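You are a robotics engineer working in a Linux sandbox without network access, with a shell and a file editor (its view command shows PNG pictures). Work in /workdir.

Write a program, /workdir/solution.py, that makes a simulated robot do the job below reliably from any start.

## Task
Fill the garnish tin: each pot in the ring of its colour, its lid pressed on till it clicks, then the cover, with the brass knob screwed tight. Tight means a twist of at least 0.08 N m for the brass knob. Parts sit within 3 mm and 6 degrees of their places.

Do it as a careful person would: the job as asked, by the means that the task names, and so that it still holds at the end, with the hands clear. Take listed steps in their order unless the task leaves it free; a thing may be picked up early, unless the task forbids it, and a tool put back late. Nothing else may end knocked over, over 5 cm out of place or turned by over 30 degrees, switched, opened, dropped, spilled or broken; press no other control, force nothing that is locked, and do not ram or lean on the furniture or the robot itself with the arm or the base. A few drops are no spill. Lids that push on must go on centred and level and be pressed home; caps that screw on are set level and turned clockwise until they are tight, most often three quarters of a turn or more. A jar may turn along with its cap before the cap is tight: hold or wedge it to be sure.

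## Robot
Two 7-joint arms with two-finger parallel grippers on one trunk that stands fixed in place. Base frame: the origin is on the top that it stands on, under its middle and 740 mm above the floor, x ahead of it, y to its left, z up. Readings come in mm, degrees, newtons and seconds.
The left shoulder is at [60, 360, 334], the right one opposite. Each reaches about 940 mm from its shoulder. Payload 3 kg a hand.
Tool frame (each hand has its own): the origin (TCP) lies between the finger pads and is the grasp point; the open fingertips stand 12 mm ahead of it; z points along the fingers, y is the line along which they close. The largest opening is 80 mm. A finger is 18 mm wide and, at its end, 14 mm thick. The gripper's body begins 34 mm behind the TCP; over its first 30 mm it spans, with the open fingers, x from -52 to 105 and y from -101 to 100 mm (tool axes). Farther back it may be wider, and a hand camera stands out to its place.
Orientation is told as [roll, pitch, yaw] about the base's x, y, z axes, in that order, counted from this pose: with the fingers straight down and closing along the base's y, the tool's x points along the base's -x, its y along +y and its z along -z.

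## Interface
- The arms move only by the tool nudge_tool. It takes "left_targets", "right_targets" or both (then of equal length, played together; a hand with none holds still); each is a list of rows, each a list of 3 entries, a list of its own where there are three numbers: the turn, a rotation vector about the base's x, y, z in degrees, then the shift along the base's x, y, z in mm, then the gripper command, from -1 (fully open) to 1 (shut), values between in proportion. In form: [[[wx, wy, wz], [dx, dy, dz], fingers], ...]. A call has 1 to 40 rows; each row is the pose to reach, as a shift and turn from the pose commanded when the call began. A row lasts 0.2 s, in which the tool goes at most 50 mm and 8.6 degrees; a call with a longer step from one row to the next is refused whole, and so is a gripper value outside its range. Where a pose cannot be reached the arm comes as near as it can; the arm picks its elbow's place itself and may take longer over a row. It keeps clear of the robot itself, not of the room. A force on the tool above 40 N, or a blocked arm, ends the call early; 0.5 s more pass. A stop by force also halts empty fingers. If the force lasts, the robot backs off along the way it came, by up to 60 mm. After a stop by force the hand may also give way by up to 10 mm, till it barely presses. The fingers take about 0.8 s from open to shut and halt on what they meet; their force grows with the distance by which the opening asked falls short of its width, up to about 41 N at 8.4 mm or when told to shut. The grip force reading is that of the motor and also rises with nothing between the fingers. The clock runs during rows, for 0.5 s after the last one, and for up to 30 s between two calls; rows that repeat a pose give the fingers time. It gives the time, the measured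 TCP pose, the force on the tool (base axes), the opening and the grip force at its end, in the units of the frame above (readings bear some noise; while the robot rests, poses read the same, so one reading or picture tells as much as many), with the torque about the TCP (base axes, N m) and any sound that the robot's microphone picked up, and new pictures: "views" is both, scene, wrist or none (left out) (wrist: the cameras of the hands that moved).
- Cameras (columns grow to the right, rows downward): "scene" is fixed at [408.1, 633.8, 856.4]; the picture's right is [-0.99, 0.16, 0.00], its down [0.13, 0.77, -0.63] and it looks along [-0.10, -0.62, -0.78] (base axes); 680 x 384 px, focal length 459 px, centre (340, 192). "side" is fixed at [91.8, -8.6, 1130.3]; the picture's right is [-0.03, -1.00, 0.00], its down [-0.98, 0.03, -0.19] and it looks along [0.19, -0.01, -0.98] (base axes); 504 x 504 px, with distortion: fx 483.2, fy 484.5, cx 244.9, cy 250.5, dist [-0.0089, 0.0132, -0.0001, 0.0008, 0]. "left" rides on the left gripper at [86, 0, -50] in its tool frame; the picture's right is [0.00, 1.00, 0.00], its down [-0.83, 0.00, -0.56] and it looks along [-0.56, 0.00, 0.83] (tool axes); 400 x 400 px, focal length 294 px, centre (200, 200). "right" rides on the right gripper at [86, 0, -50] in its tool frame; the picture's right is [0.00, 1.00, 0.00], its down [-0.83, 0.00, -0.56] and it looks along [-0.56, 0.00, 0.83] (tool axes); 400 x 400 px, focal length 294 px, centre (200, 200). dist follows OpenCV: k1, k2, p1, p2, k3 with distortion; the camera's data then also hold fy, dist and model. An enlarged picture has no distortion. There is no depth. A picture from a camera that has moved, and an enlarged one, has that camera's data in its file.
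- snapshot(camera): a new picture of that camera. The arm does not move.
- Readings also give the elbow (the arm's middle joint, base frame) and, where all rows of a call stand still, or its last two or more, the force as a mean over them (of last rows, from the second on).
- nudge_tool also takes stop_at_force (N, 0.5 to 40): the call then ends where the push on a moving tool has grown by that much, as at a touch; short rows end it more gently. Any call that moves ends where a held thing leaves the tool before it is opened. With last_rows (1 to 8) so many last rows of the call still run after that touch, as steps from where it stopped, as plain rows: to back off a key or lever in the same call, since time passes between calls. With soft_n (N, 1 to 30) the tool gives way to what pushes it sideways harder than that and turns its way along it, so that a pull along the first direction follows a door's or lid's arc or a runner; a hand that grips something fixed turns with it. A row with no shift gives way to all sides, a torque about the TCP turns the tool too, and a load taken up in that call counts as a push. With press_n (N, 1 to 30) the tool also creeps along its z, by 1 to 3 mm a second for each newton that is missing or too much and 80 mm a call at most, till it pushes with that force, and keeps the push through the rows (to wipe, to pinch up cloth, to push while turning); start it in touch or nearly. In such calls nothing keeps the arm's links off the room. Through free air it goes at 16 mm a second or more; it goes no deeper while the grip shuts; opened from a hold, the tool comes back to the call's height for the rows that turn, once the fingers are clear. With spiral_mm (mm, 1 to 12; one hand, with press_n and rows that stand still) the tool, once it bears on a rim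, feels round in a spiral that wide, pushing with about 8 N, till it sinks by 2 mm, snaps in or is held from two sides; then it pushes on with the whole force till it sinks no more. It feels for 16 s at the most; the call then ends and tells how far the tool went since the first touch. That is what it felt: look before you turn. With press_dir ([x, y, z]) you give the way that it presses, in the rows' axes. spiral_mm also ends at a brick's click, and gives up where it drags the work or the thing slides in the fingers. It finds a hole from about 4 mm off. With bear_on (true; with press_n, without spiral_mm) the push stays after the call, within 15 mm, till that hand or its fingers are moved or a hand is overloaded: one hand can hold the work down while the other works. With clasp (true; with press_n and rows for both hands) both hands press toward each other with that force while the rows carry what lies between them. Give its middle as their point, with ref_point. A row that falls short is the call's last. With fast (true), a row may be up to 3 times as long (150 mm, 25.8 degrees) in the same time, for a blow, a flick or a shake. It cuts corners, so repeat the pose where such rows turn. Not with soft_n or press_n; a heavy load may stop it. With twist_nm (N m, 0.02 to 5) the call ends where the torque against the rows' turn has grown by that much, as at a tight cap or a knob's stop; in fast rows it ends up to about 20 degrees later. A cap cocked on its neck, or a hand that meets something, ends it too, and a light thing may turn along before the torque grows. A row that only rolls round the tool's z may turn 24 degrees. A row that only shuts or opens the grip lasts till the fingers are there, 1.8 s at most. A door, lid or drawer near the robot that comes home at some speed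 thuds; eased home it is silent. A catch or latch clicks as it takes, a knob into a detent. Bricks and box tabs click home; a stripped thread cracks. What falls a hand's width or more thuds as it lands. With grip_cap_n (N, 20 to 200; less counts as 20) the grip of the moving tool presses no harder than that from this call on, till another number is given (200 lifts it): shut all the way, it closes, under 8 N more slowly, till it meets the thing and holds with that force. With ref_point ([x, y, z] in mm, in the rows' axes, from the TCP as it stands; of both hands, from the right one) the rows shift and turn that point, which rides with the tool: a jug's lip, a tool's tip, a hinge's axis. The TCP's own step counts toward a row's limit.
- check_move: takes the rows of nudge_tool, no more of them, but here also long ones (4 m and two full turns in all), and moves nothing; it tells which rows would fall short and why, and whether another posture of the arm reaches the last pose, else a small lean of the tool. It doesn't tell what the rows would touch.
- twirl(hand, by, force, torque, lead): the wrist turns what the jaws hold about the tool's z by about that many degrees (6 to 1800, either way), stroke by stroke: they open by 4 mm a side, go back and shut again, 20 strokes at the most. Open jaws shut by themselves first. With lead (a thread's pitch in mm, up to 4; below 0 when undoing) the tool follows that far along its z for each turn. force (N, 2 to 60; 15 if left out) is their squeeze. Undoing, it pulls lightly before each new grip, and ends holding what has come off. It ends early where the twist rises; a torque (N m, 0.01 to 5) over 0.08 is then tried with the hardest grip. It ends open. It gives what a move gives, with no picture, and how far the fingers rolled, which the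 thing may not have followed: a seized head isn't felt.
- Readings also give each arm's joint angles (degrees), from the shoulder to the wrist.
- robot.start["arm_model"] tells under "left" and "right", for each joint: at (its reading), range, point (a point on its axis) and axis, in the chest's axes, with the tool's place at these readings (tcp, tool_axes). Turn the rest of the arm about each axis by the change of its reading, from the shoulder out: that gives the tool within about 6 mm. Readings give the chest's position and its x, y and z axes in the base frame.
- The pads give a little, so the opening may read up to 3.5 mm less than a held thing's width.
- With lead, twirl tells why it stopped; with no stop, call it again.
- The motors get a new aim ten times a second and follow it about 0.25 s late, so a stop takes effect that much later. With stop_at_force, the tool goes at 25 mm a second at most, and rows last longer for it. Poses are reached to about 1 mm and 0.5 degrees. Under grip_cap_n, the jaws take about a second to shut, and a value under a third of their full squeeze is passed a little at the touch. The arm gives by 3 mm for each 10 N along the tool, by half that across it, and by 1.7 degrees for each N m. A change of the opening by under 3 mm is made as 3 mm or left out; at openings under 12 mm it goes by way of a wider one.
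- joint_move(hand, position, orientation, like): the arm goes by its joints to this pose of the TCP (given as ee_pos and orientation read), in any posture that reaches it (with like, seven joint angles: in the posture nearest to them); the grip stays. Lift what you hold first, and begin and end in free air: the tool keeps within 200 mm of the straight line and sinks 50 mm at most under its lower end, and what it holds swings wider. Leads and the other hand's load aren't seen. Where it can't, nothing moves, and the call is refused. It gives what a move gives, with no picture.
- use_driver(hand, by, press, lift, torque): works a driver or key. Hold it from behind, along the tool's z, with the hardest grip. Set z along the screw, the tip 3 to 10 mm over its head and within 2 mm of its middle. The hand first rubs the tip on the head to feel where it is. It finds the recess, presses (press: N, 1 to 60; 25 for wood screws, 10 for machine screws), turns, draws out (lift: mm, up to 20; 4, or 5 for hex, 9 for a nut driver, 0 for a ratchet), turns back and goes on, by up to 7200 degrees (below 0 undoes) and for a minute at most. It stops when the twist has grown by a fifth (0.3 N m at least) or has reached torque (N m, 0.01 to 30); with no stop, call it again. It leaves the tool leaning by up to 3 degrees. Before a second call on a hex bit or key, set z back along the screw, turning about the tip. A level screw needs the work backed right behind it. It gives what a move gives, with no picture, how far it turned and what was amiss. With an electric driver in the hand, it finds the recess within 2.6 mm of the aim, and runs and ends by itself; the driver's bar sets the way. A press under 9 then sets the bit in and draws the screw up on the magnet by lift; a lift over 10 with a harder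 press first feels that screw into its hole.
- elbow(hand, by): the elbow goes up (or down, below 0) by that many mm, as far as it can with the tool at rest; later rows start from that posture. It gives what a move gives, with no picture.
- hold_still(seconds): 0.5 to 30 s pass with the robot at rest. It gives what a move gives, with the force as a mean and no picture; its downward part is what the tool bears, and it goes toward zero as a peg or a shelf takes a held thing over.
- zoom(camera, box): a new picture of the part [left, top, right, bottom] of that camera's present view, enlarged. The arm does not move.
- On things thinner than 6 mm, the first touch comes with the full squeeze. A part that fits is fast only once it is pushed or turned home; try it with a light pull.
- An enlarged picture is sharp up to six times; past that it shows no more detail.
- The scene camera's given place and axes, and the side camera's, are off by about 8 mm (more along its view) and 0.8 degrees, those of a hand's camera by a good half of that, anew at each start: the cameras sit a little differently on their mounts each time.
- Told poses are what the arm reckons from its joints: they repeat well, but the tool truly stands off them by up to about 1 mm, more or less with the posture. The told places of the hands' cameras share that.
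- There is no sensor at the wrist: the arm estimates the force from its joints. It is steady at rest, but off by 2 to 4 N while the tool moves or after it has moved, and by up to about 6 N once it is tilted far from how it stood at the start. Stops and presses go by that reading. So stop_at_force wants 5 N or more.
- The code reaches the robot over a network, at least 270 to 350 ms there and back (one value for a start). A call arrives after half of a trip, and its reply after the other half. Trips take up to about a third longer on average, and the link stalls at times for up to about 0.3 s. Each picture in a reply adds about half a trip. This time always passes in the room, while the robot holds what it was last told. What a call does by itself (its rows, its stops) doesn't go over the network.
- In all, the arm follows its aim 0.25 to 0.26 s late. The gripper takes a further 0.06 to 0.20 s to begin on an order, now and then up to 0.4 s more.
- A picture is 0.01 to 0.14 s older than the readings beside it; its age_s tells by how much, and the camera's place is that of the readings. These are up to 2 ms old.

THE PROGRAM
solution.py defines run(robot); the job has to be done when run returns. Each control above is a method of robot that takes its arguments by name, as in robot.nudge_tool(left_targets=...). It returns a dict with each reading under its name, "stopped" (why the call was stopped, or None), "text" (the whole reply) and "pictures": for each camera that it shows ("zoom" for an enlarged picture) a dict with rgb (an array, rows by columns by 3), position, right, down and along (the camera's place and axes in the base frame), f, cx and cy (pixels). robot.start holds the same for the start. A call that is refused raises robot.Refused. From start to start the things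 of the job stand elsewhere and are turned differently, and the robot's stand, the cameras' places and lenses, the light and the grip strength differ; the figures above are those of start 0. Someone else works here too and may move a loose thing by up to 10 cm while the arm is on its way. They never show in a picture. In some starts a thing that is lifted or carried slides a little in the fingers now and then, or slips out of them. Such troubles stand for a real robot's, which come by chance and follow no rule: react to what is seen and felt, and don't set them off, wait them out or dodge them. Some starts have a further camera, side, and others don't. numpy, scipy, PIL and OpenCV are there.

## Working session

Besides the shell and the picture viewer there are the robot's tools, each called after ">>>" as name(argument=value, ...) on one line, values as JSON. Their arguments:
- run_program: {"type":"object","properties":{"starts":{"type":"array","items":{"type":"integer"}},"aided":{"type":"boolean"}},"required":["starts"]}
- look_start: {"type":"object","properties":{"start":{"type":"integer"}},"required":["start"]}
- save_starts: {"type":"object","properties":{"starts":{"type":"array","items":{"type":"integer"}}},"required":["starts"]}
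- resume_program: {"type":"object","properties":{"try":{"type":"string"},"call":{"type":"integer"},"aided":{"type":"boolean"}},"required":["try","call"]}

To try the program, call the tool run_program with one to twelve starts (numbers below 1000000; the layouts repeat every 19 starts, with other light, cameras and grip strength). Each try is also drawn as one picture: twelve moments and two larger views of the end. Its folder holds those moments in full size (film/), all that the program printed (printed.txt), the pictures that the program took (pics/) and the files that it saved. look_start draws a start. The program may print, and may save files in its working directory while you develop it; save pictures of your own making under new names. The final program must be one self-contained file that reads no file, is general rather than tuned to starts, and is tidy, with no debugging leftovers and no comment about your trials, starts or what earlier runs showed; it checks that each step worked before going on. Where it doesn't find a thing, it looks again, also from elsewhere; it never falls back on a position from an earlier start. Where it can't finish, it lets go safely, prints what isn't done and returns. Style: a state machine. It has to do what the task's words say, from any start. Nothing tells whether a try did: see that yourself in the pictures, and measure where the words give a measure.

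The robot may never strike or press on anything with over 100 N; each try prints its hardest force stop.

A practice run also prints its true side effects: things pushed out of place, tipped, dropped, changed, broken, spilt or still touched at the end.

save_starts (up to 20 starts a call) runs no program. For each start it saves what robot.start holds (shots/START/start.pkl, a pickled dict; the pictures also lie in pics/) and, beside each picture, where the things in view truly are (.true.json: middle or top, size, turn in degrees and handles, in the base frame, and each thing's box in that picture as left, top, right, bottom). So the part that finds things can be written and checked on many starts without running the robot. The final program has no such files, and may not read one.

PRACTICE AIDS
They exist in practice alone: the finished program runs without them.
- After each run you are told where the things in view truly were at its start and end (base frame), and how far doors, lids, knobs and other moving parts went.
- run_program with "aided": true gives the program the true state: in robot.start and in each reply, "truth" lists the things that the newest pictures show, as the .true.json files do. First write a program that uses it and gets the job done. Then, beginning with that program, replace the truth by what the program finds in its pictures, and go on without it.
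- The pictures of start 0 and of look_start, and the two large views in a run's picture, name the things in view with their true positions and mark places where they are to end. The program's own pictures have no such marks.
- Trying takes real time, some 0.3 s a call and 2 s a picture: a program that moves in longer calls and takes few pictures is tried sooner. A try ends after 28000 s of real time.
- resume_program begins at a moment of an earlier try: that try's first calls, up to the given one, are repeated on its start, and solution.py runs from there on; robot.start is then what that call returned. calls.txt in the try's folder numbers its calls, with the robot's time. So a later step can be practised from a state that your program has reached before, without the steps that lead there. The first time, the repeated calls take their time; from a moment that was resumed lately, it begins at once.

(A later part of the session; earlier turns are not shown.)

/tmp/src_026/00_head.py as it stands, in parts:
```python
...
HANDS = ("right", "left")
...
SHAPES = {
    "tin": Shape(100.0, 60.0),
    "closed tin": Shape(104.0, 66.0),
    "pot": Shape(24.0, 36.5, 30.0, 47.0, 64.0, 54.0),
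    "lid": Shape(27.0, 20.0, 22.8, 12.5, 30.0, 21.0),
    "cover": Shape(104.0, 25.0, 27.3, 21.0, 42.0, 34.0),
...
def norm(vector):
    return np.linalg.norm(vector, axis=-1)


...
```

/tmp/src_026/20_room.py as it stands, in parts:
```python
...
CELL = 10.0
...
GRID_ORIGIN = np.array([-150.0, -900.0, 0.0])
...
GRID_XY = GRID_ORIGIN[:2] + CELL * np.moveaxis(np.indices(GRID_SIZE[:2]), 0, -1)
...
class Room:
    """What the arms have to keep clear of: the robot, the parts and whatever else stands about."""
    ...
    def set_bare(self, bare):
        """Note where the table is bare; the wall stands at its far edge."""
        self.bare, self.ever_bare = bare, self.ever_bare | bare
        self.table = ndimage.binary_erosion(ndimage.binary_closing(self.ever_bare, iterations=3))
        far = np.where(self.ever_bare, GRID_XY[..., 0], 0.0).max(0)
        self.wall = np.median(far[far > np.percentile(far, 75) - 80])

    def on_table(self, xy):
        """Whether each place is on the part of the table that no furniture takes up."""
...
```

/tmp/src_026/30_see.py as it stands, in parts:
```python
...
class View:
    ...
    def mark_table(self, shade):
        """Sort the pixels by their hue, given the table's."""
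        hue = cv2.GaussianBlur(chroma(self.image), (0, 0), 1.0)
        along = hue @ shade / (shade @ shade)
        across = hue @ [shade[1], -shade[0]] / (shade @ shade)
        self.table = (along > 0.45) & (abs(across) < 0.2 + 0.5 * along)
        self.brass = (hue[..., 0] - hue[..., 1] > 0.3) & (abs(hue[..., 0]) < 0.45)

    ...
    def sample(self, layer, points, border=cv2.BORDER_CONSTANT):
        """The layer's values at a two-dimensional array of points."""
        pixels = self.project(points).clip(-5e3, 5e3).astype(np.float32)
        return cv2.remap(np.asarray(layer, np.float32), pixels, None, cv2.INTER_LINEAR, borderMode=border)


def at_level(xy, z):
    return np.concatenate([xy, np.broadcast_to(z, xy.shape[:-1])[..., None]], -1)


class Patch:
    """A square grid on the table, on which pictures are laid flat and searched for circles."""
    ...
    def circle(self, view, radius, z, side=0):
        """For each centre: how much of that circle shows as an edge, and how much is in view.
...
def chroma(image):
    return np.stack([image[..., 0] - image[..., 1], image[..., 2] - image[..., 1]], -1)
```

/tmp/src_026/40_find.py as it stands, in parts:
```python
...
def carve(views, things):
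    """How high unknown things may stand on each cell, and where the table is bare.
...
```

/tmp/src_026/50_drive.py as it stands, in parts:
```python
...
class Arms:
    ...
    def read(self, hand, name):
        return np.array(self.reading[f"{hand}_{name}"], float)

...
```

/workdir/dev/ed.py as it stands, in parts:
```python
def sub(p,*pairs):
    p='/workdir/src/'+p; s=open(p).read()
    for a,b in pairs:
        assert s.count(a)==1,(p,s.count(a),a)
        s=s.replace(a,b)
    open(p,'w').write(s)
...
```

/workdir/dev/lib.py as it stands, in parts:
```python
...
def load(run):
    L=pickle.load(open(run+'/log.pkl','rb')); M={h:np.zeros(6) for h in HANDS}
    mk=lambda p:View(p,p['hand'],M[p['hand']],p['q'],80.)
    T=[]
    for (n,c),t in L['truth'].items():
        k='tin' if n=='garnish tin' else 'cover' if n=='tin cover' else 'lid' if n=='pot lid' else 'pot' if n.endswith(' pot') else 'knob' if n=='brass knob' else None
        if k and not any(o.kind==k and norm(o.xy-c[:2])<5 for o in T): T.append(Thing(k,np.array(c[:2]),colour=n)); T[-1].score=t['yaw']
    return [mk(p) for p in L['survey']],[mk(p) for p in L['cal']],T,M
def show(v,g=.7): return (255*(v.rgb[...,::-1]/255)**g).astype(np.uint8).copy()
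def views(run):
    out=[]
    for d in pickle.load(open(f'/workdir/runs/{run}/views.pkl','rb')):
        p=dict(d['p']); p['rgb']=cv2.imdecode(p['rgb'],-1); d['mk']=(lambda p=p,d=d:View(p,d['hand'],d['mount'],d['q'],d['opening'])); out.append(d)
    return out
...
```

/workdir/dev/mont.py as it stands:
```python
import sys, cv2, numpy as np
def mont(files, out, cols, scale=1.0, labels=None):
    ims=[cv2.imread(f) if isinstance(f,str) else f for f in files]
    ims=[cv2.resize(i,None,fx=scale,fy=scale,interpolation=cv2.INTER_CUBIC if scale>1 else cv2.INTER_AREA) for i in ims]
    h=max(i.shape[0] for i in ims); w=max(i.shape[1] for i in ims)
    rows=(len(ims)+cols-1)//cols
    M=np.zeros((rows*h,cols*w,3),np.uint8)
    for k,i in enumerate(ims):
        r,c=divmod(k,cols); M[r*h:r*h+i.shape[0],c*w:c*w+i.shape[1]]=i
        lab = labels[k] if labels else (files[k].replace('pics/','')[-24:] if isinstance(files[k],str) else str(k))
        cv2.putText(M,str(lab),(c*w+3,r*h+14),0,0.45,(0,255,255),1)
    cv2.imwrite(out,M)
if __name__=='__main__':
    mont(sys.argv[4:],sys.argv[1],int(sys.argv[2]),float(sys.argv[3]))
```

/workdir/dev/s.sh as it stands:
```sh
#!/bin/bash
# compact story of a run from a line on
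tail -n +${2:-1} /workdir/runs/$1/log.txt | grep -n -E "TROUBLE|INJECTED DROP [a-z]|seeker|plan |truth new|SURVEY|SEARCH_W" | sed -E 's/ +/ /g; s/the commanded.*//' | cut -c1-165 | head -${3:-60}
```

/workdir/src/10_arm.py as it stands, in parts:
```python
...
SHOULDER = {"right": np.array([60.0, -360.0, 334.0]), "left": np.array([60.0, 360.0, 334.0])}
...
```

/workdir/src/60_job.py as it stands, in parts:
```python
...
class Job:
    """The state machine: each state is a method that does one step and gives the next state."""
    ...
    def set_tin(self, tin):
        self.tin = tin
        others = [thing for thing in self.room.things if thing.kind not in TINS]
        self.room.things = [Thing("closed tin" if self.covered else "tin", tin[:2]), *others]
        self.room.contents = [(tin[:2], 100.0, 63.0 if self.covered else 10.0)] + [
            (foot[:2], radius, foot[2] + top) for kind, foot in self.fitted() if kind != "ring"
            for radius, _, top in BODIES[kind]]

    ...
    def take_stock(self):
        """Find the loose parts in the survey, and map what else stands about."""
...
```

```bash
cd /workdir; for s in 5 12; do echo "== $s"; n=$(grep -n "INJECTED DROP knob" runs/026_start$s/log.txt | cut -d: -f1); dev/s.sh 026_start$s $n 34; done; grep -n "passed its limit" -B3 runs/026_start7/log.txt | cut -c1-250
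```

```text
== 5
1:INJECTED DROP knob [ 476. -261. 102. -9. -0.] r 163
19: seeker knob 4 views at [ 476. -261.] 140.0 -> foot [ 536.3 -179.3 26.6] axis [ 0.08 0.01 -1. ] lean 176 fit 0.31 5s
30: seeker knob 6 views at [ 537. -179.] 15.0 -> foot [ 536.4 -179.7 27.5] axis [ 0.05 0.02 -1. ] lean 177 fit 0.32 6s
32:TROUBLE there is no room to grip the fallen knob
48: seeker knob 2 views at [ 537. -179.] 140.0 -> foot [ 500.2 -178.7 99.8] axis [ 0.4 -0.01 -0.92] lean 156 fit 0.25 4s
61: seeker knob 4 views at [ 506. -179.] 15.0 -> foot [ 525.4 -179.1 37. ] axis [-0.48 0.02 0.88] lean 29 fit 0.22 5s
63: plan knob right grip [ 517. -179. 56. 343. 0.] hover [ 517. -179.] to [ 430. -310. 23. 315. 16.] aside ring 0
78:TROUBLE the fingers did not get hold of the knob
91: seeker knob 3 views at [ 519. -179.] 140.0 -> foot [ 536.8 -179.1 26.1] axis [ 0.08 -0.06 -1. ] lean 174 fit 0.30 5s
103: seeker knob 5 views at [ 538. -180.] 15.0 -> foot [ 536.9 -178.7 27.8] axis [ 0.09 -0.09 -0.99] lean 173 fit 0.30 6s
105:TROUBLE there is no room to grip the fallen knob
121: seeker knob 2 views at [ 538. -180.] 140.0 -> foot [ 536.3 -179.7 28.7] axis [ 0.06 -0. -1. ] lean 177 fit 0.24 3s
135: seeker knob 4 views at [ 537. -180.] 15.0 -> foot [ 535.4 -179.6 28.8] axis [ 0.1 -0.02 -0.99] lean 174 fit 0.28 3s
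137:TROUBLE there is no room to grip the fallen knob
154: seeker knob 2 views at [ 537. -180.] 140.0 -> foot [ 511. -178. 80.9] axis [-0. -0.17 -0.99] lean 170 fit 0.20 3s
164: seeker knob 4 views at [ 511. -180.] 15.0 -> foot [ 536.5 -179.1 27.4] axis [ 0.08 -0.05 -1. ] lean 175 fit 0.30 4s
166:TROUBLE there is no room to grip the fallen knob
179: seeker knob 2 views at [ 538. -180.] 140.0 -> foot [ 500.2 -178.8 101.5] axis [ 0.34 -0.03 -0.94] lean 160 fit 0.25 3s
192: seeker knob 4 views at [ 505. -179.] 15.0 -> foot [ 536.6 -179.2 28.7] axis [ 0.01 -0.01 -1. ] lean 179 fit 0.28 4s
194:TROUBLE there is no room to grip the fallen knob
209: seeker knob 2 views at [ 537. -179.] 140.0 -> foot [ 536.3 -179.9 28.9] axis [ 0.06 0.01 -1. ] lean 177 fit 0.26 3s
223: seeker knob 4 views at [ 537. -180.] 15.0 -> foot [ 536. -179.7 28.6] axis [ 0.1 -0.01 -0.99] lean 174 fit 0.31 4s
225:TROUBLE there is no room to grip the fallen knob
241: seeker knob 2 views at [ 537. -180.] 140.0 -> foot [ 502.8 -178.9 94. ] axis [ 0.32 -0.01 -0.95] lean 161 fit 0.25 3s
254: seeker knob 4 views at [ 507. -179.] 15.0 -> foot [ 524.9 -179. 37.4] axis [-0.49 0.02 0.87] lean 29 fit 0.22 4s
256: plan knob left grip [ 516. -179. 56. 343. 0.] hover [ 516. -179.] to [430. 90. 23. 315. 18.] aside ring 0
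268:TROUBLE the fingers did not get hold of the knob
284: seeker knob 3 views at [ 518. -179.] 140.0 -> foot [ 536.9 -180.5 26.8] axis [ 0.04 0.04 -1. ] lean 177 fit 0.29 3s
295: seeker knob 5 views at [ 537. -180.] 15.0 -> foot [ 537. -180. 27.6] axis [ 0.02 0.01 -1. ] lean 179 fit 0.34 5s
297:TROUBLE there is no room to grip the fallen knob
314: seeker knob 2 views at [ 537. -180.] 140.0 -> foot [ 536. -179.4 29. ] axis [ 0.09 -0.01 -1. ] lean 175 fit 0.25 3s
327: seeker knob 4 views at [ 537. -180.] 15.0 -> foot [ 535.7 -179.3 29. ] axis [ 0.1 -0.02 -0.99] lean 174 fit 0.28 5s
329:TROUBLE there is no room to grip the fallen knob
345: seeker knob 2 views at [ 537. -180.] 140.0 -> foot [ 501.6 -178.8 97. ] axis [ 0.35 0.01 -0.94] lean 159 fit 0.26 3s
== 12
1:INJECTED DROP knob [ 648. -142. 76. 120. -0.] r 385
19: seeker knob 2 views at [ 648. -142.] 140.0 -> foot [ 727.7 -120. 25. ] axis [ 0.53 0.21 -0.82] lean 145 fit 0.25 6s
25: seeker knob 2 views at [ 735. -117.] 15.0 -> foot [ 727.5 -120.4 26.2] axis [ 0.52 0.21 -0.83] lean 146 fit 0.25 4s
27:TROUBLE there is no room to grip the fallen knob
32:SURVEY [1545s]
76:SURVEY [1614s]
123:SURVEY [1688s]
168:SURVEY [1765s]
212:SURVEY [1843s]
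256:SURVEY [1916s]
333-      grain 0.25
334-    208 nudge l  t444 [ 430.7 -308.2   62.9  -75.4   -0.1] F [-0.  2. -1.] Mz 0.08 op 64.2 q [ 61  60   0  66   0  55 -14]  
335-    209 nudge l {'stop_at_force': 8} t447 [ 430.9 -307.4   29.7  -74.9   -0.1] F [1. 1. 0.] Mz 0.05 op 64.2 q [ 61  63   0  64   0  53 -14]  
336:    210 nudge l {'grip_cap_n': 200} t448 [ 430.9 -307.5   30.   -74.9   -0.1] F [-1.  1.  1.] Mz 0.03 op 47.5 q [ 61  63   0  64   0  53 -14]  ['stops so far: 1, the hardest at 40 N', 'stopped in row 1 (left hand): the force on the tool passed it
```

```bash
cd /workdir; cat dev/t14.py dev/t45.py; grep -E "plan " runs/023_start59/log.txt | cut -c1-130; sed -n 549,578p runs/026_start2/log.txt | cut -c1-260
```

```text
exec(open('/workdir/dev/lib.py').read())
W=pickle.load(open('/workdir/dev/worlds2.pkl','rb'))
class Fake(Arms):
    def __init__(s,room): s.room=room; s.asked={h:60. for h in HANDS}; s.random=np.random.default_rng(0)
    def joints(s,h): return PARKED
def sim(name,tin,F,rings,H,b):
    room=Room(); room.set_heights(H); room.set_bare(b); tt=Thing('tin',tin[:2]); room.things=[tt]+[Thing(*f) for f in F]; P=Planner(room); hand='right'; out=name+':'; t0=time.time(); nl=0
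    A=Fake(room); at=PARKED
    for kind in ('pot','lid','cover','knob'):
        while True:
            L=[t for t in room.things if t.kind==kind]
            if not L: break
            ring=lambda t: rings.index(t.colour) if kind=='pot' else nl if kind=='lid' else 0
            L.sort(key=lambda t:norm(t.xy-[400,-300*SIDE[hand]]))
            M=[t for t in L if kind=='pot' and ring(t)==0]
            p=P.choose([(t,goals_for(kind,tin,0)) for t in M],hand) or P.choose([(t,goals_for(kind,tin,ring(t))) for t in L],hand)
            if p is None: out+=f' FAIL {kind} '+' '.join(f'{t.xy.round()}r{ring(t)}' for t in L); [room.things.remove(t) for t in L]; break
            if p.grip.hand!=hand:
                if abs(at-PARKED).max()>1 and next(A.ways(hand,at,PARKED),None) is None: out+=' NOPARK'
                at=PARKED
            hand=p.grip.hand; A.asked[hand]=p.thing.shape.opening
            w=next(A.ways(hand,at,p.posture),None)
            if w is None: out+=f' NOWAY{p.thing.xy.round()}'; P.rule_out(p); continue
            at=follow(hand,p.posture,subdivide(p.descent+p.route+[np.r_[p.route[-1][:2],max(110,p.route[-2][2]),p.route[-1][3:]]],25,10))
            if at is None: out+=' NOFOLLOW'; at=PARKED
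            else: at=at[-1]
            if os.environ.get("V"): print(kind,p.thing.xy,p.thing.colour,p.grip.hand,p.descent[-1],p.route[-1],P.slack,round(time.time()-t0,1),flush=True)
            hi='^'*int(p.route[1][2]>100)+'v'*(len(w)-1)
            if not p.aside:
                out+=' '+hand[0]+('*' if P.slack.any() else '')+hi; room.things.remove(p.thing); nl+=kind=='lid'
            else: out+=f" [{kind} {p.thing.xy.round()} {hand[0]} t{p.descent[-1][4]:.0f}{'*' if P.slack.any() else ''}{hi}]"; p.thing.xy=p.route[-1][:2]; p.thing.tries=getattr(p.thing,'tries',0)+1
            if getattr(p.thing,'tries',0)>2: out+=' LOOP'; room.things.remove(p.thing)
        if kind=='cover': tt.kind='closed tin'
    print(out,f'{time.time()-t0:.0f}s',flush=True)
if __name__=='__main__':
    for i,(name,w) in enumerate(W.items()):
        if len(sys.argv)<2 or name[5:] in sys.argv[1:] or sys.argv[1]==f'half{i%2}': sim(name,*w)
exec(open('/workdir/dev/lib.py').read())
ims=[]
for run in sys.argv[1:]:
    f=sorted(glob.glob(f'/workdir/runs/{run}/world*'),key=lambda s:int(re.findall(r'world(\d+)',s)[0]))[0]
    tin,F,rings,H,b=pickle.load(open(f,'rb'))
    im=cv2.applyColorMap((H/310*255).astype(np.uint8),cv2.COLORMAP_JET); im[H==0]=(90,90,90); im[b&(H==0)]=(200,200,200)
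    im=cv2.resize(im[::-1,::-1],None,fx=4,fy=4,interpolation=0); P=lambda xy:(int((GRID_SIZE[1]-.5-(xy[1]-GRID_ORIGIN[1])/CELL)*4),int((GRID_SIZE[0]-.5-(xy[0]-GRID_ORIGIN[0])/CELL)*4))
    for k,xy,c in F+[('tin',tin[:2],'')]: cv2.circle(im,P(xy),int(SHAPES[k].radius*.4),(0,0,0))
    for x in range(0,901,100): cv2.putText(im,str(x),(0,P((x,0))[1]),0,.35,(255,255,255)); cv2.line(im,P((x,-900)),P((x,-860)),(255,255,255))
    for y in range(-800,801,200): cv2.putText(im,str(y),(P((0,y))[0],435),0,.35,(255,255,255))
    cv2.putText(im,run,(300,410),0,.5,(255,255,255)); ims.append(im)
while len(ims)%2: ims.append(ims[0]*0)
cv2.imwrite('/workdir/view/a.png',np.vstack([np.hstack(ims[i:i+2]) for i in range(0,len(ims),2)]))
  plan red pot right grip [ 108. -475.   32.  300.   54.] hover [ 131. -530.] to [ 530. -640.   32.  405.   54.] aside ring 0
  plan red pot right grip [ 531. -640.   30.   15.    0.] hover [ 531. -640.] to [ 391. -226.   34.  -22.    0.]  ring 0
  plan yellow pot right grip [ 489. -518.   30.  105.    0.] hover [ 489. -518.] to [ 381. -161.   34.   98.    0.]  ring 2
  plan green pot right grip [ 610. -508.   30.   45.    0.] hover [ 599. -547.] to [ 400. -292.   34.  -82.    0.]  ring 5
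  plan white pot right grip [ 391. -658.   30.  300.    0.] hover [ 391. -658.] to [ 452. -250.   34.  338.    0.]  ring 6
  plan purple pot right grip [ 344. -532.   32.  135.  -12.] hover [ 344. -532.] to [ 390. -570.   32.  135.  -12.] aside ring 1
  plan purple pot right grip [ 390. -571.   30.  120.    0.] hover [ 390. -571.] to [ 442. -185.   34.   38.    0.]  ring 1
  plan blue pot left grip [ 303. -440.   33.  270.  -24.] hover [ 342. -429.] to [ 250. -150.   33.  360.  -24.] aside ring 3
  plan blue pot left grip [ 250. -150.   30.  300.    0.] hover [ 250. -150.] to [ 329. -201.   34.  158.    0.]  ring 3
  plan pink pot left grip [ 394. -444.   33.  120.   34.] hover [ 394. -444.] to [310. -90.  33.  90.  34.] aside ring 4
  plan pink pot left grip [310. -90.  30. 270.   0.] hover [310. -90.] to [ 340. -268.   34.  218.    0.]  ring 4
  plan  lid right grip [140.  44.  23. 180.   0.] hover [140.  44.] to [ 393. -227.   57.  129.    0.]  ring 0
  plan  lid right grip [ 487. -418.   23.  345.    0.] hover [ 487. -418.] to [ 442. -185.   57.  368.    0.]  ring 1
  plan  lid left grip [ 150. -184.   23.  255.    0.] hover [ 150. -184.] to [ 379. -161.   57.  280.    0.]  ring 2
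  plan  lid left grip [204. -74.  23.   0.   0.] hover [204. -74.] to [ 331. -203.   57.    9.    0.]  ring 3
  plan  lid left grip [  37. -158.   24.  285.   12.] hover [  -3. -156.] to [ 190. -120.   24.  315.   12.] aside ring 4
  plan  lid left grip [ 190. -120.   23.    0.    0.] hover [ 190. -120.] to [ 341. -268.   57.    9.    0.]  ring 4
  plan  lid left grip [198. -44.  23.   0.   0.] hover [198. -44.] to [ 341. -268.   57.    9.    0.]  ring 4
  plan  lid right grip [ 256. -558.   24.  300.   12.] hover [ 277. -579.] to [ 380. -520.   24.  315.   12.] aside ring 5
  plan  lid right grip [ 380. -520.   23.    0.    0.] hover [ 380. -520.] to [ 403. -293.   57.  -51.    0.]  ring 5
  plan  lid right grip [ 219. -431.   26.  345.   34.] hover [ 274. -455.] to [ 430. -550.   26.  360.   34.] aside ring 6
  plan  lid right grip [ 430. -550.   23.  330.    0.] hover [ 430. -550.] to [ 453. -251.   57.  369.    0.]  ring 6
  plan  cover right grip [395.  46.  27.   0.   0.] hover [395.  46.] to [ 391. -226.   77.  -21.    0.]  ring 0
  plan  knob right grip [ 230. -660.   20.  330.    0.] hover [ 230. -660.] to [ 391. -226.   96.  399.    0.]  ring 0
  plan pink pot left grip [ 395. -444.   33.  120.   34.] hover [ 395. -444.] to [310. -90.  33.  90.  34.] aside ring 4
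APPROACH [1737s]
    324 joint r  t960 [ 403.9 -616.1  333.8  -50.4  -12. ] F [-1. -2. -1.] Mz 0.07 op 53.8 q [-52 -27  18 147  -4  49  17]  
    325 joint r  t963 [ 166.5 -757.6  360.7  -29.9   -0.1] F [-2. -2. -1.] Mz -0.17 op 53.8 q [-72 -25  -3 140  -1  65 -44]  
    326 nudge l  t965 [166.8 758.2 360.7  29.9   0. ] F [-0. -1.  0.] Mz 0.18 op 64.2 q [-72 -25  -3 140  -1  65 -44]  
CHOOSE [1760s]
  plan pink pot left grip [ 395. -444.   33.   90.   34.] hover [ 383. -416.] to [ 250. -150.   33.  135.   34.] aside ring 4
APPROACH [1949s]
    327 nudge l  t997 [166.8 758.2 360.7  29.9   0. ] F [-0. -1.  0.] Mz 0.16 op 64.2 q [-72 -25  -3 140  -1  65 -44]  
CHOOSE [1965s]
  plan pink pot left grip [ 395. -444.   33.   75.   44.] hover [ 383. -416.] to [ 250. -150.   33. -180.   44.] aside ring 4
APPROACH [2214s]
    328 nudge l  t1028 [166.8 758.2 360.7  29.9   0. ] F [ 0. -1.  0.] Mz 0.16 op 64.2 q [-72 -25  -3 140  -1  65 -44]  
    329 joint l  t1032 [627.7 393.7 486.4   7.7 -19.9] F [ 0. -2.  0.] Mz 0.09 op 64.2 q [-22 -11  15 114  13  57  -3]  
    330 joint l  t1035 [ 495.3 -284.8  461.4   42.    33.1] F [ 0. -1. -1.] Mz -0.1 op 64.2 q [51 24  0 79 43 51 62]  
    331 joint l  t1037 [ 382.3 -414.6  110.3   75.    44. ] F [-1.  0. -1.] Mz -0.02 op 64.2 q [66 60  0 68 61 30 92]  
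    332 view 84 
      locate pot [ 394.76 -443.64] 0.0 14.0 -> [ 395.36 -444.95] 0.44
      grain 0.89
    333 check left hand would fall short: row 21, 22, 23, 24, 25, 26, 27, 28, 29 (row 21: joint 1, 5 at its end (1 is at the shoulder); short by 12.0 mm and 133.0 degrees; another posture of the arm reaches the las
CHOOSE [2233s]
  plan pink pot left grip [ 395. -445.   32.   75.   54.] hover [ 395. -445.] to [ 250. -150.   32. -180.   54.] aside ring 4
APPROACH [2554s]
    334 nudge l  t1070 [ 383.5 -415.7  110.6   74.9   44. ] F [-0.  0. -0.] Mz -0.05 op 64.2 q [66 60  0 67 61 31 93]  
    335 joint l  t1072 [ 394.9 -444.8  110.8   75.    54.1] F [ 1. -1. -2.] Mz -0.16 op 64.2 q [53 69 23 58 48 24 90]  
    336 view 85 
      locate pot [ 395.36 -444.95] 0.0 14.0 -> [ 395.15 -444.85] 0.45
      grain 1.06
    337 check left hand would fall short: row 22, 23, 24, 25, 26, 27, 28, 29, 30 (row 22: joint 5 at its end (1 is at the shoulder); short by 12.0 mm and 145.0 degrees; another posture of the arm reaches the last p
CHOOSE [2571s]
```

```bash
cd /workdir; export OMP_NUM_THREADS=1; cat > dev/t46.py <<'E'
exec(open('/workdir/dev/lib.py').read())
ims=[]
for r in sys.argv[1:]:
    tin,T,rings,H,bare=pickle.load(open(sorted(glob.glob(f'/workdir/runs/{r}/world*'),key=lambda f:int(re.findall(r'\d+',f)[-1]))[0],'rb'))
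    im=cv2.applyColorMap((H/310*255).astype(np.uint8),cv2.COLORMAP_JET); im[H==0]=(90,90,90); im[(H==0)&bare]=(200,200,200); k=4
    im=cv2.resize(im,None,fx=k,fy=k,interpolation=0); f=lambda xy:tuple(int(v) for v in (((np.array(xy)-GRID_ORIGIN[:2])/CELL+.5)*k)[::-1])
    cv2.circle(im,f(tin[:2]),40,(0,0,0))
    for kind,xy,c in T: cv2.circle(im,f(xy),int(SHAPES[kind].radius*.4),(0,0,0)); cv2.putText(im,(c or kind)[:2],f(xy+[5,-18]),0,.35,(0,0,160))
    for h in HANDS: cv2.circle(im,f(SHOULDER[h][:2]),30,(255,255,255),-1)
    cv2.putText(im,r,(5,20),0,.6,(255,255,255),2); ims.append(im)
while len(ims)%2: ims.append(ims[0]*0)
cv2.imwrite('/workdir/view/a.png',np.vstack([np.hstack(ims[i:i+2]) for i in range(0,len(ims),2)]))
E
python3 dev/t46.py 026_start2 023_start59
```

```text
(no output)
```

View /workdir/view/a.png

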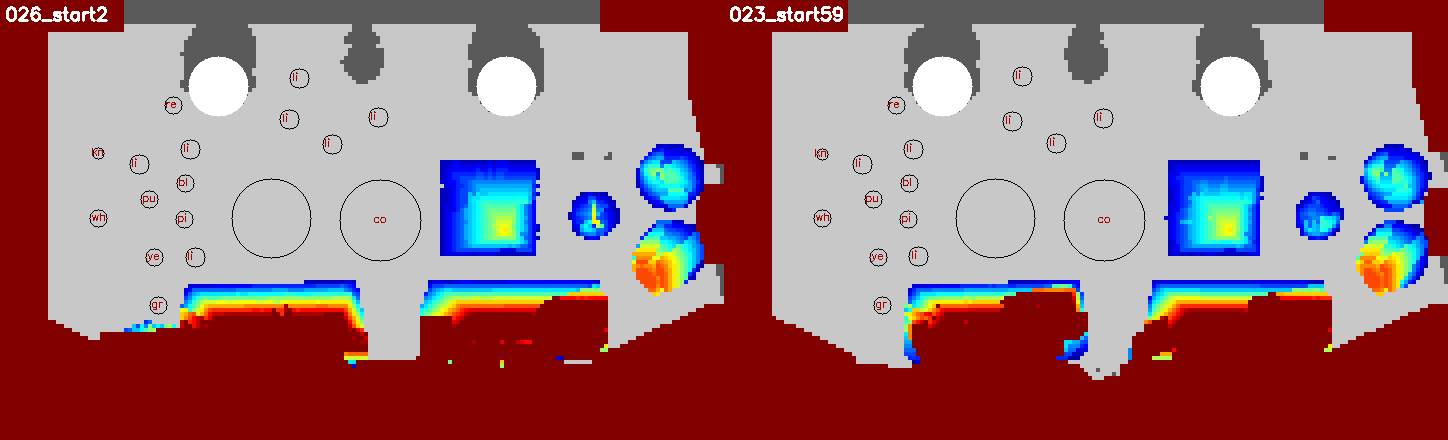

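```bash
cd /workdir; export OMP_NUM_THREADS=1; cat > dev/t47.py <<'E'
exec(open('/workdir/dev/lib.py').read())
for r in sorted(glob.glob('/workdir/runs/02[356]*')):
    tin,T,rings,H,bare=pickle.load(open(sorted(glob.glob(f'{r}/world*'),key=lambda f:int(re.findall(r'\d+',f)[-1]))[0],'rb'))
    R=Room(); R.set_bare(bare); far=np.where(bare,GRID_XY[...,0],0).max(0)
    log=open(r+'/log.txt').read(); n=log[:log.index('CALIBRATE')].count(' view ')
    print(r[-11:],'wall',R.wall,'views',n,'far',far[20:161:8].astype(int))
E
python3 dev/t47.py; python3 - <<'E'
exec(open('/workdir/dev/lib.py').read())
D=views('026_start2'); V=[d['mk']() for d in D[:30] if d['state']=='survey']; mark_table(V)
ims=[]
for i in (2,3,6,7,8):
    v=V[i]; im=show(v); m=(v.table*255).astype(np.uint8); ims.append(cv2.resize(np.vstack([im,np.dstack([m]*3)]),None,fx=.7,fy=.7)); print(D[i]['pose'])
cv2.imwrite('/workdir/view/a.png',np.hstack(ims))
E
```

```text
023_start58 wall 770.0 views 18 far [  0 240   0 780 770 770 770 770 770 540 770 640 790 780 810 770 610 540]
023_start59 wall 770.0 views 18 far [700 740 770 770 770 810 550 840 770 810 800 760 540 540 760 760 760 720]
023_start60 wall 770.0 views 18 far [  0 240   0 780 770 770 770 770 760 540 640 540 650 770 760 540 540 540]
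023_start76 wall 770.0 views 18 far [240   0 780 780 780 770 770 770 660 820 760 770 770 770 770 550 540 540]
025_start61 wall 780.0 views 18 far [240   0 780 780 780 780 780 790 540 810 540 770 780 770 750 540 760 540]
025_start62 wall 800.0 views 18 far [710 750 770 770 770 680 570 940 720 780 860 940 920 540 540 540 540 540]
025_start63 wall 780.0 views 18 far [  0 240   0 780 780 780 770 770 840 770 810 630 830 810 770 540 550 540]
025_start64 wall 770.0 views 18 far [240   0 780 780 770 770 770 770 770 600 760 740 770 770 540 540 540 540]
025_start65 wall 770.0 views 18 far [  0 240   0 780 770 770 770 780 780 770 770 780 770 740 760 540 760 540]
025_start66 wall 770.0 views 18 far [240   0 770 770 770 770 770 560 560 830 770 560 780 780 780 770 770 540]
025_start67 wall 780.0 views 18 far [240   0 770 780 780 770 770 560 560 830 560 560 780 780 780 540 540 540]
025_start68 wall 780.0 views 18 far [240   0 780 780 780 780 780 800 550 830 550 770 790 770 540 540 540 540]
025_start69 wall 780.0 views 18 far [  0 240   0 780 780 780 780 780 830 770 810 550 760 550 770 540 760 540]
025_start70 wall 780.0 views 18 far [  0 240   0 780 780 780 780 840 770 810 560 830 770 780 780 770 540 540]
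025_start71 wall 780.0 views 18 far [240   0 780 780 780 780 780 640 560 840 760 760 800 750 540 540 540 540]
025_start72 wall 780.0 views 18 far [  0 240   0 780 780 780 780 780 770 780 770 830 610 760 770 760 540 550]
/026_start1 wall 770.0 views 18 far [  0 240   0 780 770 770 770 770 810 770 770 770 790 770 780 760 770 540]
026_start11 wall 770.0 views 18 far [240   0 770 780 770 770 770 800 550 550 550 770 780 760 540 540 540 540]
026_start12 wall 780.0 views 18 far [  0 240   0 780 770 780 780 780 830 770 810 780 760 550 770 770 540 540]
/026_start2 wall 760.0 views 18 far [710 680 640 680 550 750 550 800 760 760 770 750 550 780 770 770 770 730]
/026_start3 wall 770.0 views 18 far [  0 240   0 780 770 770 770 770 770 540 540 770 770 770 770 750 540 540]
/026_start5 wall 770.0 views 18 far [700 740 780 770 770 820 570 830 560 560 740 870 770 770 760 540 770 540]
/026_start6 wall 770.0 views 18 far [  0 240   0 780 770 770 780 780 840 770 820 630 820 570 770 540 550 540]
/026_start7 wall 770.0 views 18 far [240   0 770 780 770 770 770 770 770 600 600 770 800 760 540 750 610 540]
/026_start8 wall 780.0 views 18 far [  0 240   0 780 780 780 780 780 780 780 550 780 770 780 780 540 540 540]
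/026_start9 wall 780.0 views 18 far [240   0 780 780 770 770 770 780 780 830 560 560 760 770 780 780 780 540]
[ 400.   -519.7   369.8    49.88   10.  ]
[ 429.9  -229.8   369.8    20.13    9.9 ]
[600.4  -69.9  379.4  180.05  14.  ]
[ 599.8  -330.1   379.7   180.22   14.  ]
[ 560.4  -599.2   370.2   155.02   14.  ]
```

View /workdir/view/a.png

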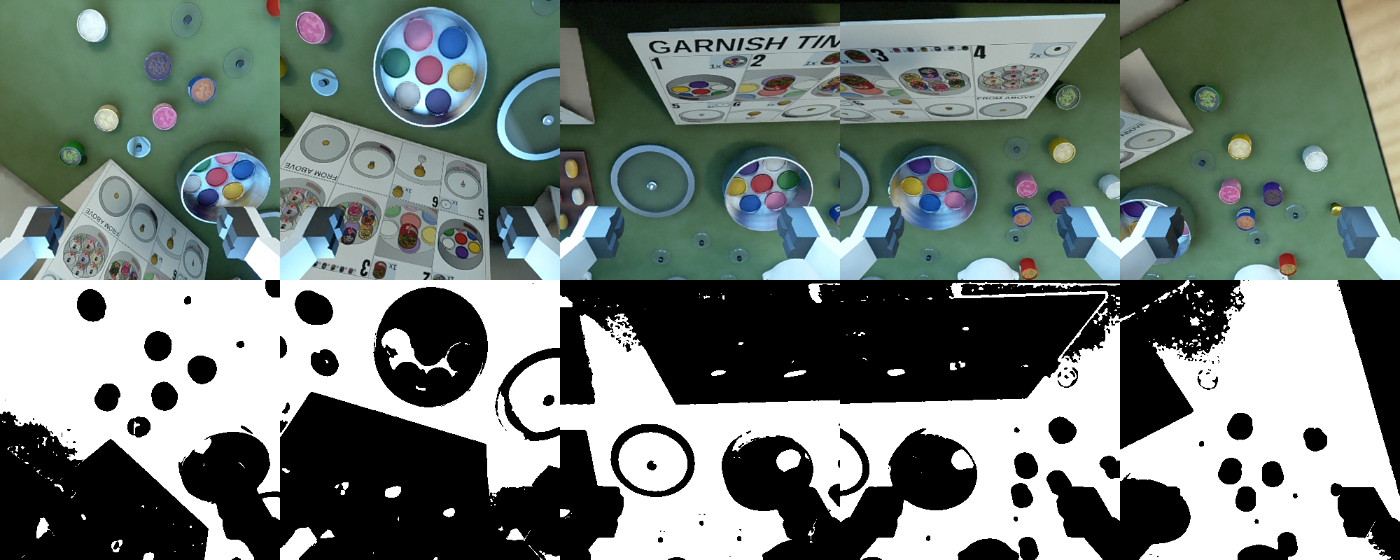

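```bash
cd /workdir; export OMP_NUM_THREADS=1; cat > dev/t48.py <<'E'
exec(open('/workdir/dev/lib.py').read())
for run in sys.argv[1:]:
    D=views(run); V=[d['mk']() for d in D[:30] if d['state']=='survey']
    v=V[8]; out=run+' '
    for xy in ((300,-600),(560,-620),(640,-600),(700,-580),(750,-580)):
        P=at_level(Patch(np.array(xy,float),12.,3.).xy,0.); rgb=np.median(v.sample(v.rgb,P),(0,1)); out+=f'{rgb.astype(int)} {chroma(np.log(rgb+20))} | '
    print(out)
E
python3 dev/t48.py 026_start2 023_start59 026_start5 025_start62 025_start69 025_start66 026_start9 026_start11 025_start61
```

```text
026_start2 [ 66 105  76] [-0.38 -0.27] | [54 81 53] [-0.31 -0.32] | [43 63 34] [-0.27 -0.41] | [38 54 25] [-0.24 -0.49] | [39 54 26] [-0.22 -0.46] | 
023_start59 [53 72 41] [-0.24 -0.41] | [49 65 36] [-0.21 -0.42] | [45 61 31] [-0.22 -0.46] | [42 57 26] [-0.21 -0.5 ] | [42 56 27] [-0.2  -0.48] | 
026_start5 [ 69 115  90] [-0.41 -0.2 ] | [59 97 73] [-0.39 -0.23] | [52 83 63] [-0.36 -0.22] | [38 60 42] [-0.32 -0.25] | [25 43 25] [-0.33 -0.32] | 
025_start62 [ 75 127  99] [-0.43 -0.21] | [ 64 108  82] [-0.42 -0.23] | [54 90 69] [-0.39 -0.2 ] | [39 65 47] [-0.37 -0.23] | [20 37 21] [-0.35 -0.32] | 
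025_start69 [184 171 138] [ 0.07 -0.19] | [153 133 113] [ 0.12 -0.14] | [137 115  97] [ 0.15 -0.15] | [136 112  82] [ 0.17 -0.26] | [113  89  60] [ 0.19 -0.31] | 
025_start66 [ 83 123  93] [-0.33 -0.24] | [174 155 129] [ 0.1  -0.16] | [53 74 45] [-0.25 -0.38] | [49 69 44] [-0.25 -0.34] | [45 64 39] [-0.25 -0.35] | 
026_start9 [55 80 59] [-0.28 -0.23] | [142 125 105] [ 0.11 -0.15] | [41 60 39] [-0.28 -0.31] | [39 56 38] [-0.25 -0.27] | [36 52 34] [-0.25 -0.28] | 
026_start11 [39 64 48] [-0.36 -0.22] | [107 102  93] [ 0.05 -0.08] | [26 44 27] [-0.34 -0.31] | [25 43 28] [-0.33 -0.27] | [21 38 23] [-0.33 -0.3 ] | 
025_start61 [47 69 46] [-0.28 -0.3 ] | [119 105  87] [ 0.11 -0.16] | [30 46 23] [-0.27 -0.42] | [28 43 22] [-0.25 -0.39] | [24 37 18] [-0.25 -0.41] | 
```

```bash
cd /workdir; export OMP_NUM_THREADS=1; python3 - <<'E'
exec(open('dev/ed.py').read())
sub('30_see.py',
('''        """Sort the pixels by their hue, given the table's."""''','''        """Sort the pixels by their hue, given the table's; in the shade the table looks yellower."""'''),
('''(along > 0.45) & (abs(across) < 0.2 + 0.5 * along)''','''(along > 0.45) & (across < 0.2 + 0.5 * along) & (across > -0.2 - 0.85 * along)'''))
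sub('20_room.py',
('''        far = np.where(self.ever_bare, GRID_XY[..., 0], 0.0).max(0)
        self.wall = np.median(far[far > np.percentile(far, 75) - 80])
''','''        far = np.where(self.ever_bare, GRID_XY[..., 0], 0.0).max(0)
        edges, counts = np.unique(far[far > np.percentile(far, 75) - 80], return_counts=True)
        self.wall = edges[counts.argmax()]
'''))
E
cat > dev/t49.py <<'E'
exec(open('/workdir/dev/lib.py').read())
half=int(sys.argv[1]); out={}
for run in [r.split('/')[-1] for r in sorted(glob.glob('/workdir/runs/02[356]*')) if os.path.exists(r+'/views.pkl')][half::2]:
    D=views(run); n=next(i for i,d in enumerate(D) if d['state'] not in('survey','calibrate')); V=[d['mk']() for d in D[:n]]; del D
    tin,T,rings,H0,b0=pickle.load(open(sorted(glob.glob(f'/workdir/runs/{run}/world*'),key=lambda f:int(re.findall(r'\d+',f)[-1]))[0],'rb'))
    J=Job(type('R',(),{'start':{}})); J.set_tin(tin); J.ring_colours=rings; J.views=V; mark_table(V); J.take_stock()
    N=J.room.things[1:]; err=[min([norm(t.xy-xy) for t in N if t.kind==k and t.colour==c]+[999]) for k,xy,c in T]
    H,b=carve(V,J.room.things); out[run]=(tin,[(t.kind,t.xy,t.colour) for t in N],rings,H,b)
    inner=(GRID_XY[...,0]<760)&(abs(GRID_XY[...,1])<600)
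    print(run,len(T),len(N),'err',round(max(err),1),'wall',J.room.wall,'cells lowered',((H<H0-20)&inner).sum(),'raised',((H>H0+20)&inner).sum(),flush=True)
pickle.dump(out,open(f'/tmp/w3_{half}.pkl','wb'))
E
(python3 dev/t49.py 0 > /tmp/a0.txt 2>&1 &); python3 dev/t49.py 1 > /tmp/a1.txt 2>&1; sleep 25; sort /tmp/a0.txt /tmp/a1.txt
```

```text
023_start58 16 16 err 0.2 wall 770.0 cells lowered 2 raised 9
023_start59 16 16 err 0.2 wall 760.0 cells lowered 37 raised 26
023_start60 16 16 err 0.6 wall 770.0 cells lowered 42 raised 20
023_start76 16 16 err 0.9 wall 770.0 cells lowered 0 raised 11
025_start61 16 16 err 0.2 wall 780.0 cells lowered 11 raised 1
025_start62 16 16 err 0.4 wall 770.0 cells lowered 21 raised 1
025_start63 16 16 err 5.1 wall 770.0 cells lowered 0 raised 4
025_start65 16 16 err 1.2 wall 770.0 cells lowered 0 raised 1
025_start66 16 16 err 0.5 wall 770.0 cells lowered 48 raised 0
025_start67 16 16 err 0.2 wall 770.0 cells lowered 2 raised 0
025_start68 16 16 err 0.4 wall 780.0 cells lowered 0 raised 1
025_start69 16 16 err 0.4 wall 780.0 cells lowered 0 raised 1
025_start70 16 16 err 4.6 wall 780.0 cells lowered 12 raised 0
025_start71 16 16 err 0.7 wall 780.0 cells lowered 0 raised 2
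025_start72 16 16 err 2.9 wall 780.0 cells lowered 4 raised 3
026_start1 16 16 err 0.5 wall 770.0 cells lowered 0 raised 0
026_start11 16 16 err 0.2 wall 770.0 cells lowered 0 raised 0
026_start12 16 16 err 0.6 wall 780.0 cells lowered 32 raised 0
026_start2 16 16 err 0.7 wall 770.0 cells lowered 272 raised 3
026_start3 16 16 err 0.3 wall 770.0 cells lowered 15 raised 1
026_start5 16 16 err 0.2 wall 770.0 cells lowered 17 raised 0
026_start6 16 16 err 1.4 wall 770.0 cells lowered 0 raised 1
026_start7 16 16 err 0.7 wall 770.0 cells lowered 3 raised 24
026_start8 16 16 err 0.6 wall 780.0 cells lowered 47 raised 0
```

```bash
cd /workdir; ls src dev; wc -l src/*.py; cat dev/build.sh
```

```text
dev:
base.py
body.py
build.sh
cal.pkl
collect1.py
drops.py
e_left0.npy
e_right0.npy
ed.py
fallen.pkl
kin.py
lib.py
mem.py
mont.py
o5.pkl
old
s.sh
slides.py
t1.py
t10.py
t11.py
t12.py
t13.py
t14.py
t15.py
t16.py
t2.py
t20.py
t21.py
t22.py
t23.py
t3.py
t30.py
t31.py
t32.py
t33.py
t4.py
t40.py
t41.py
t42.py
t43.py
t44.py
t45.py
t46.py
t47.py
t48.py
t49.py
t5.py
t6.py
t7.py
t8.py
t9.py
tail.py
turns.py
v1.py
v2.py
v3.py
v4.py
v5.py
v6.py
v7.py
v8.py
vis0.py
worlds.pkl
worlds2.pkl
x1.py
x2.py
x3.py
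x4.py
x5.py
x6.py

src:
00_head.py
10_arm.py
20_room.py
30_see.py
35_tin.py
40_find.py
45_close.py
47_fallen.py
50_drive.py
55_plan.py
60_job.py
  169 src/00_head.py
  127 src/10_arm.py
  104 src/20_room.py
  167 src/30_see.py
   95 src/35_tin.py
  105 src/40_find.py
   77 src/45_close.py
  154 src/47_fallen.py
  197 src/50_drive.py
  293 src/55_plan.py
  570 src/60_job.py
 2058 total
#!/bin/bash
cd /workdir
python3 - "$@" <<'P'
import glob,sys,ast
parts=[open(f).read().strip('\n') for f in sorted(glob.glob('src/*.py'))]
if sys.argv[1:2]!=['final']: parts+=[open(f).read() for f in ['dev/tail.py']+sys.argv[2:]]
s='\n\n\n'.join(parts)+'\n'; ast.parse(s); open('solution.py','w').write(s); print(s.count('\n'),'lines')
P
```

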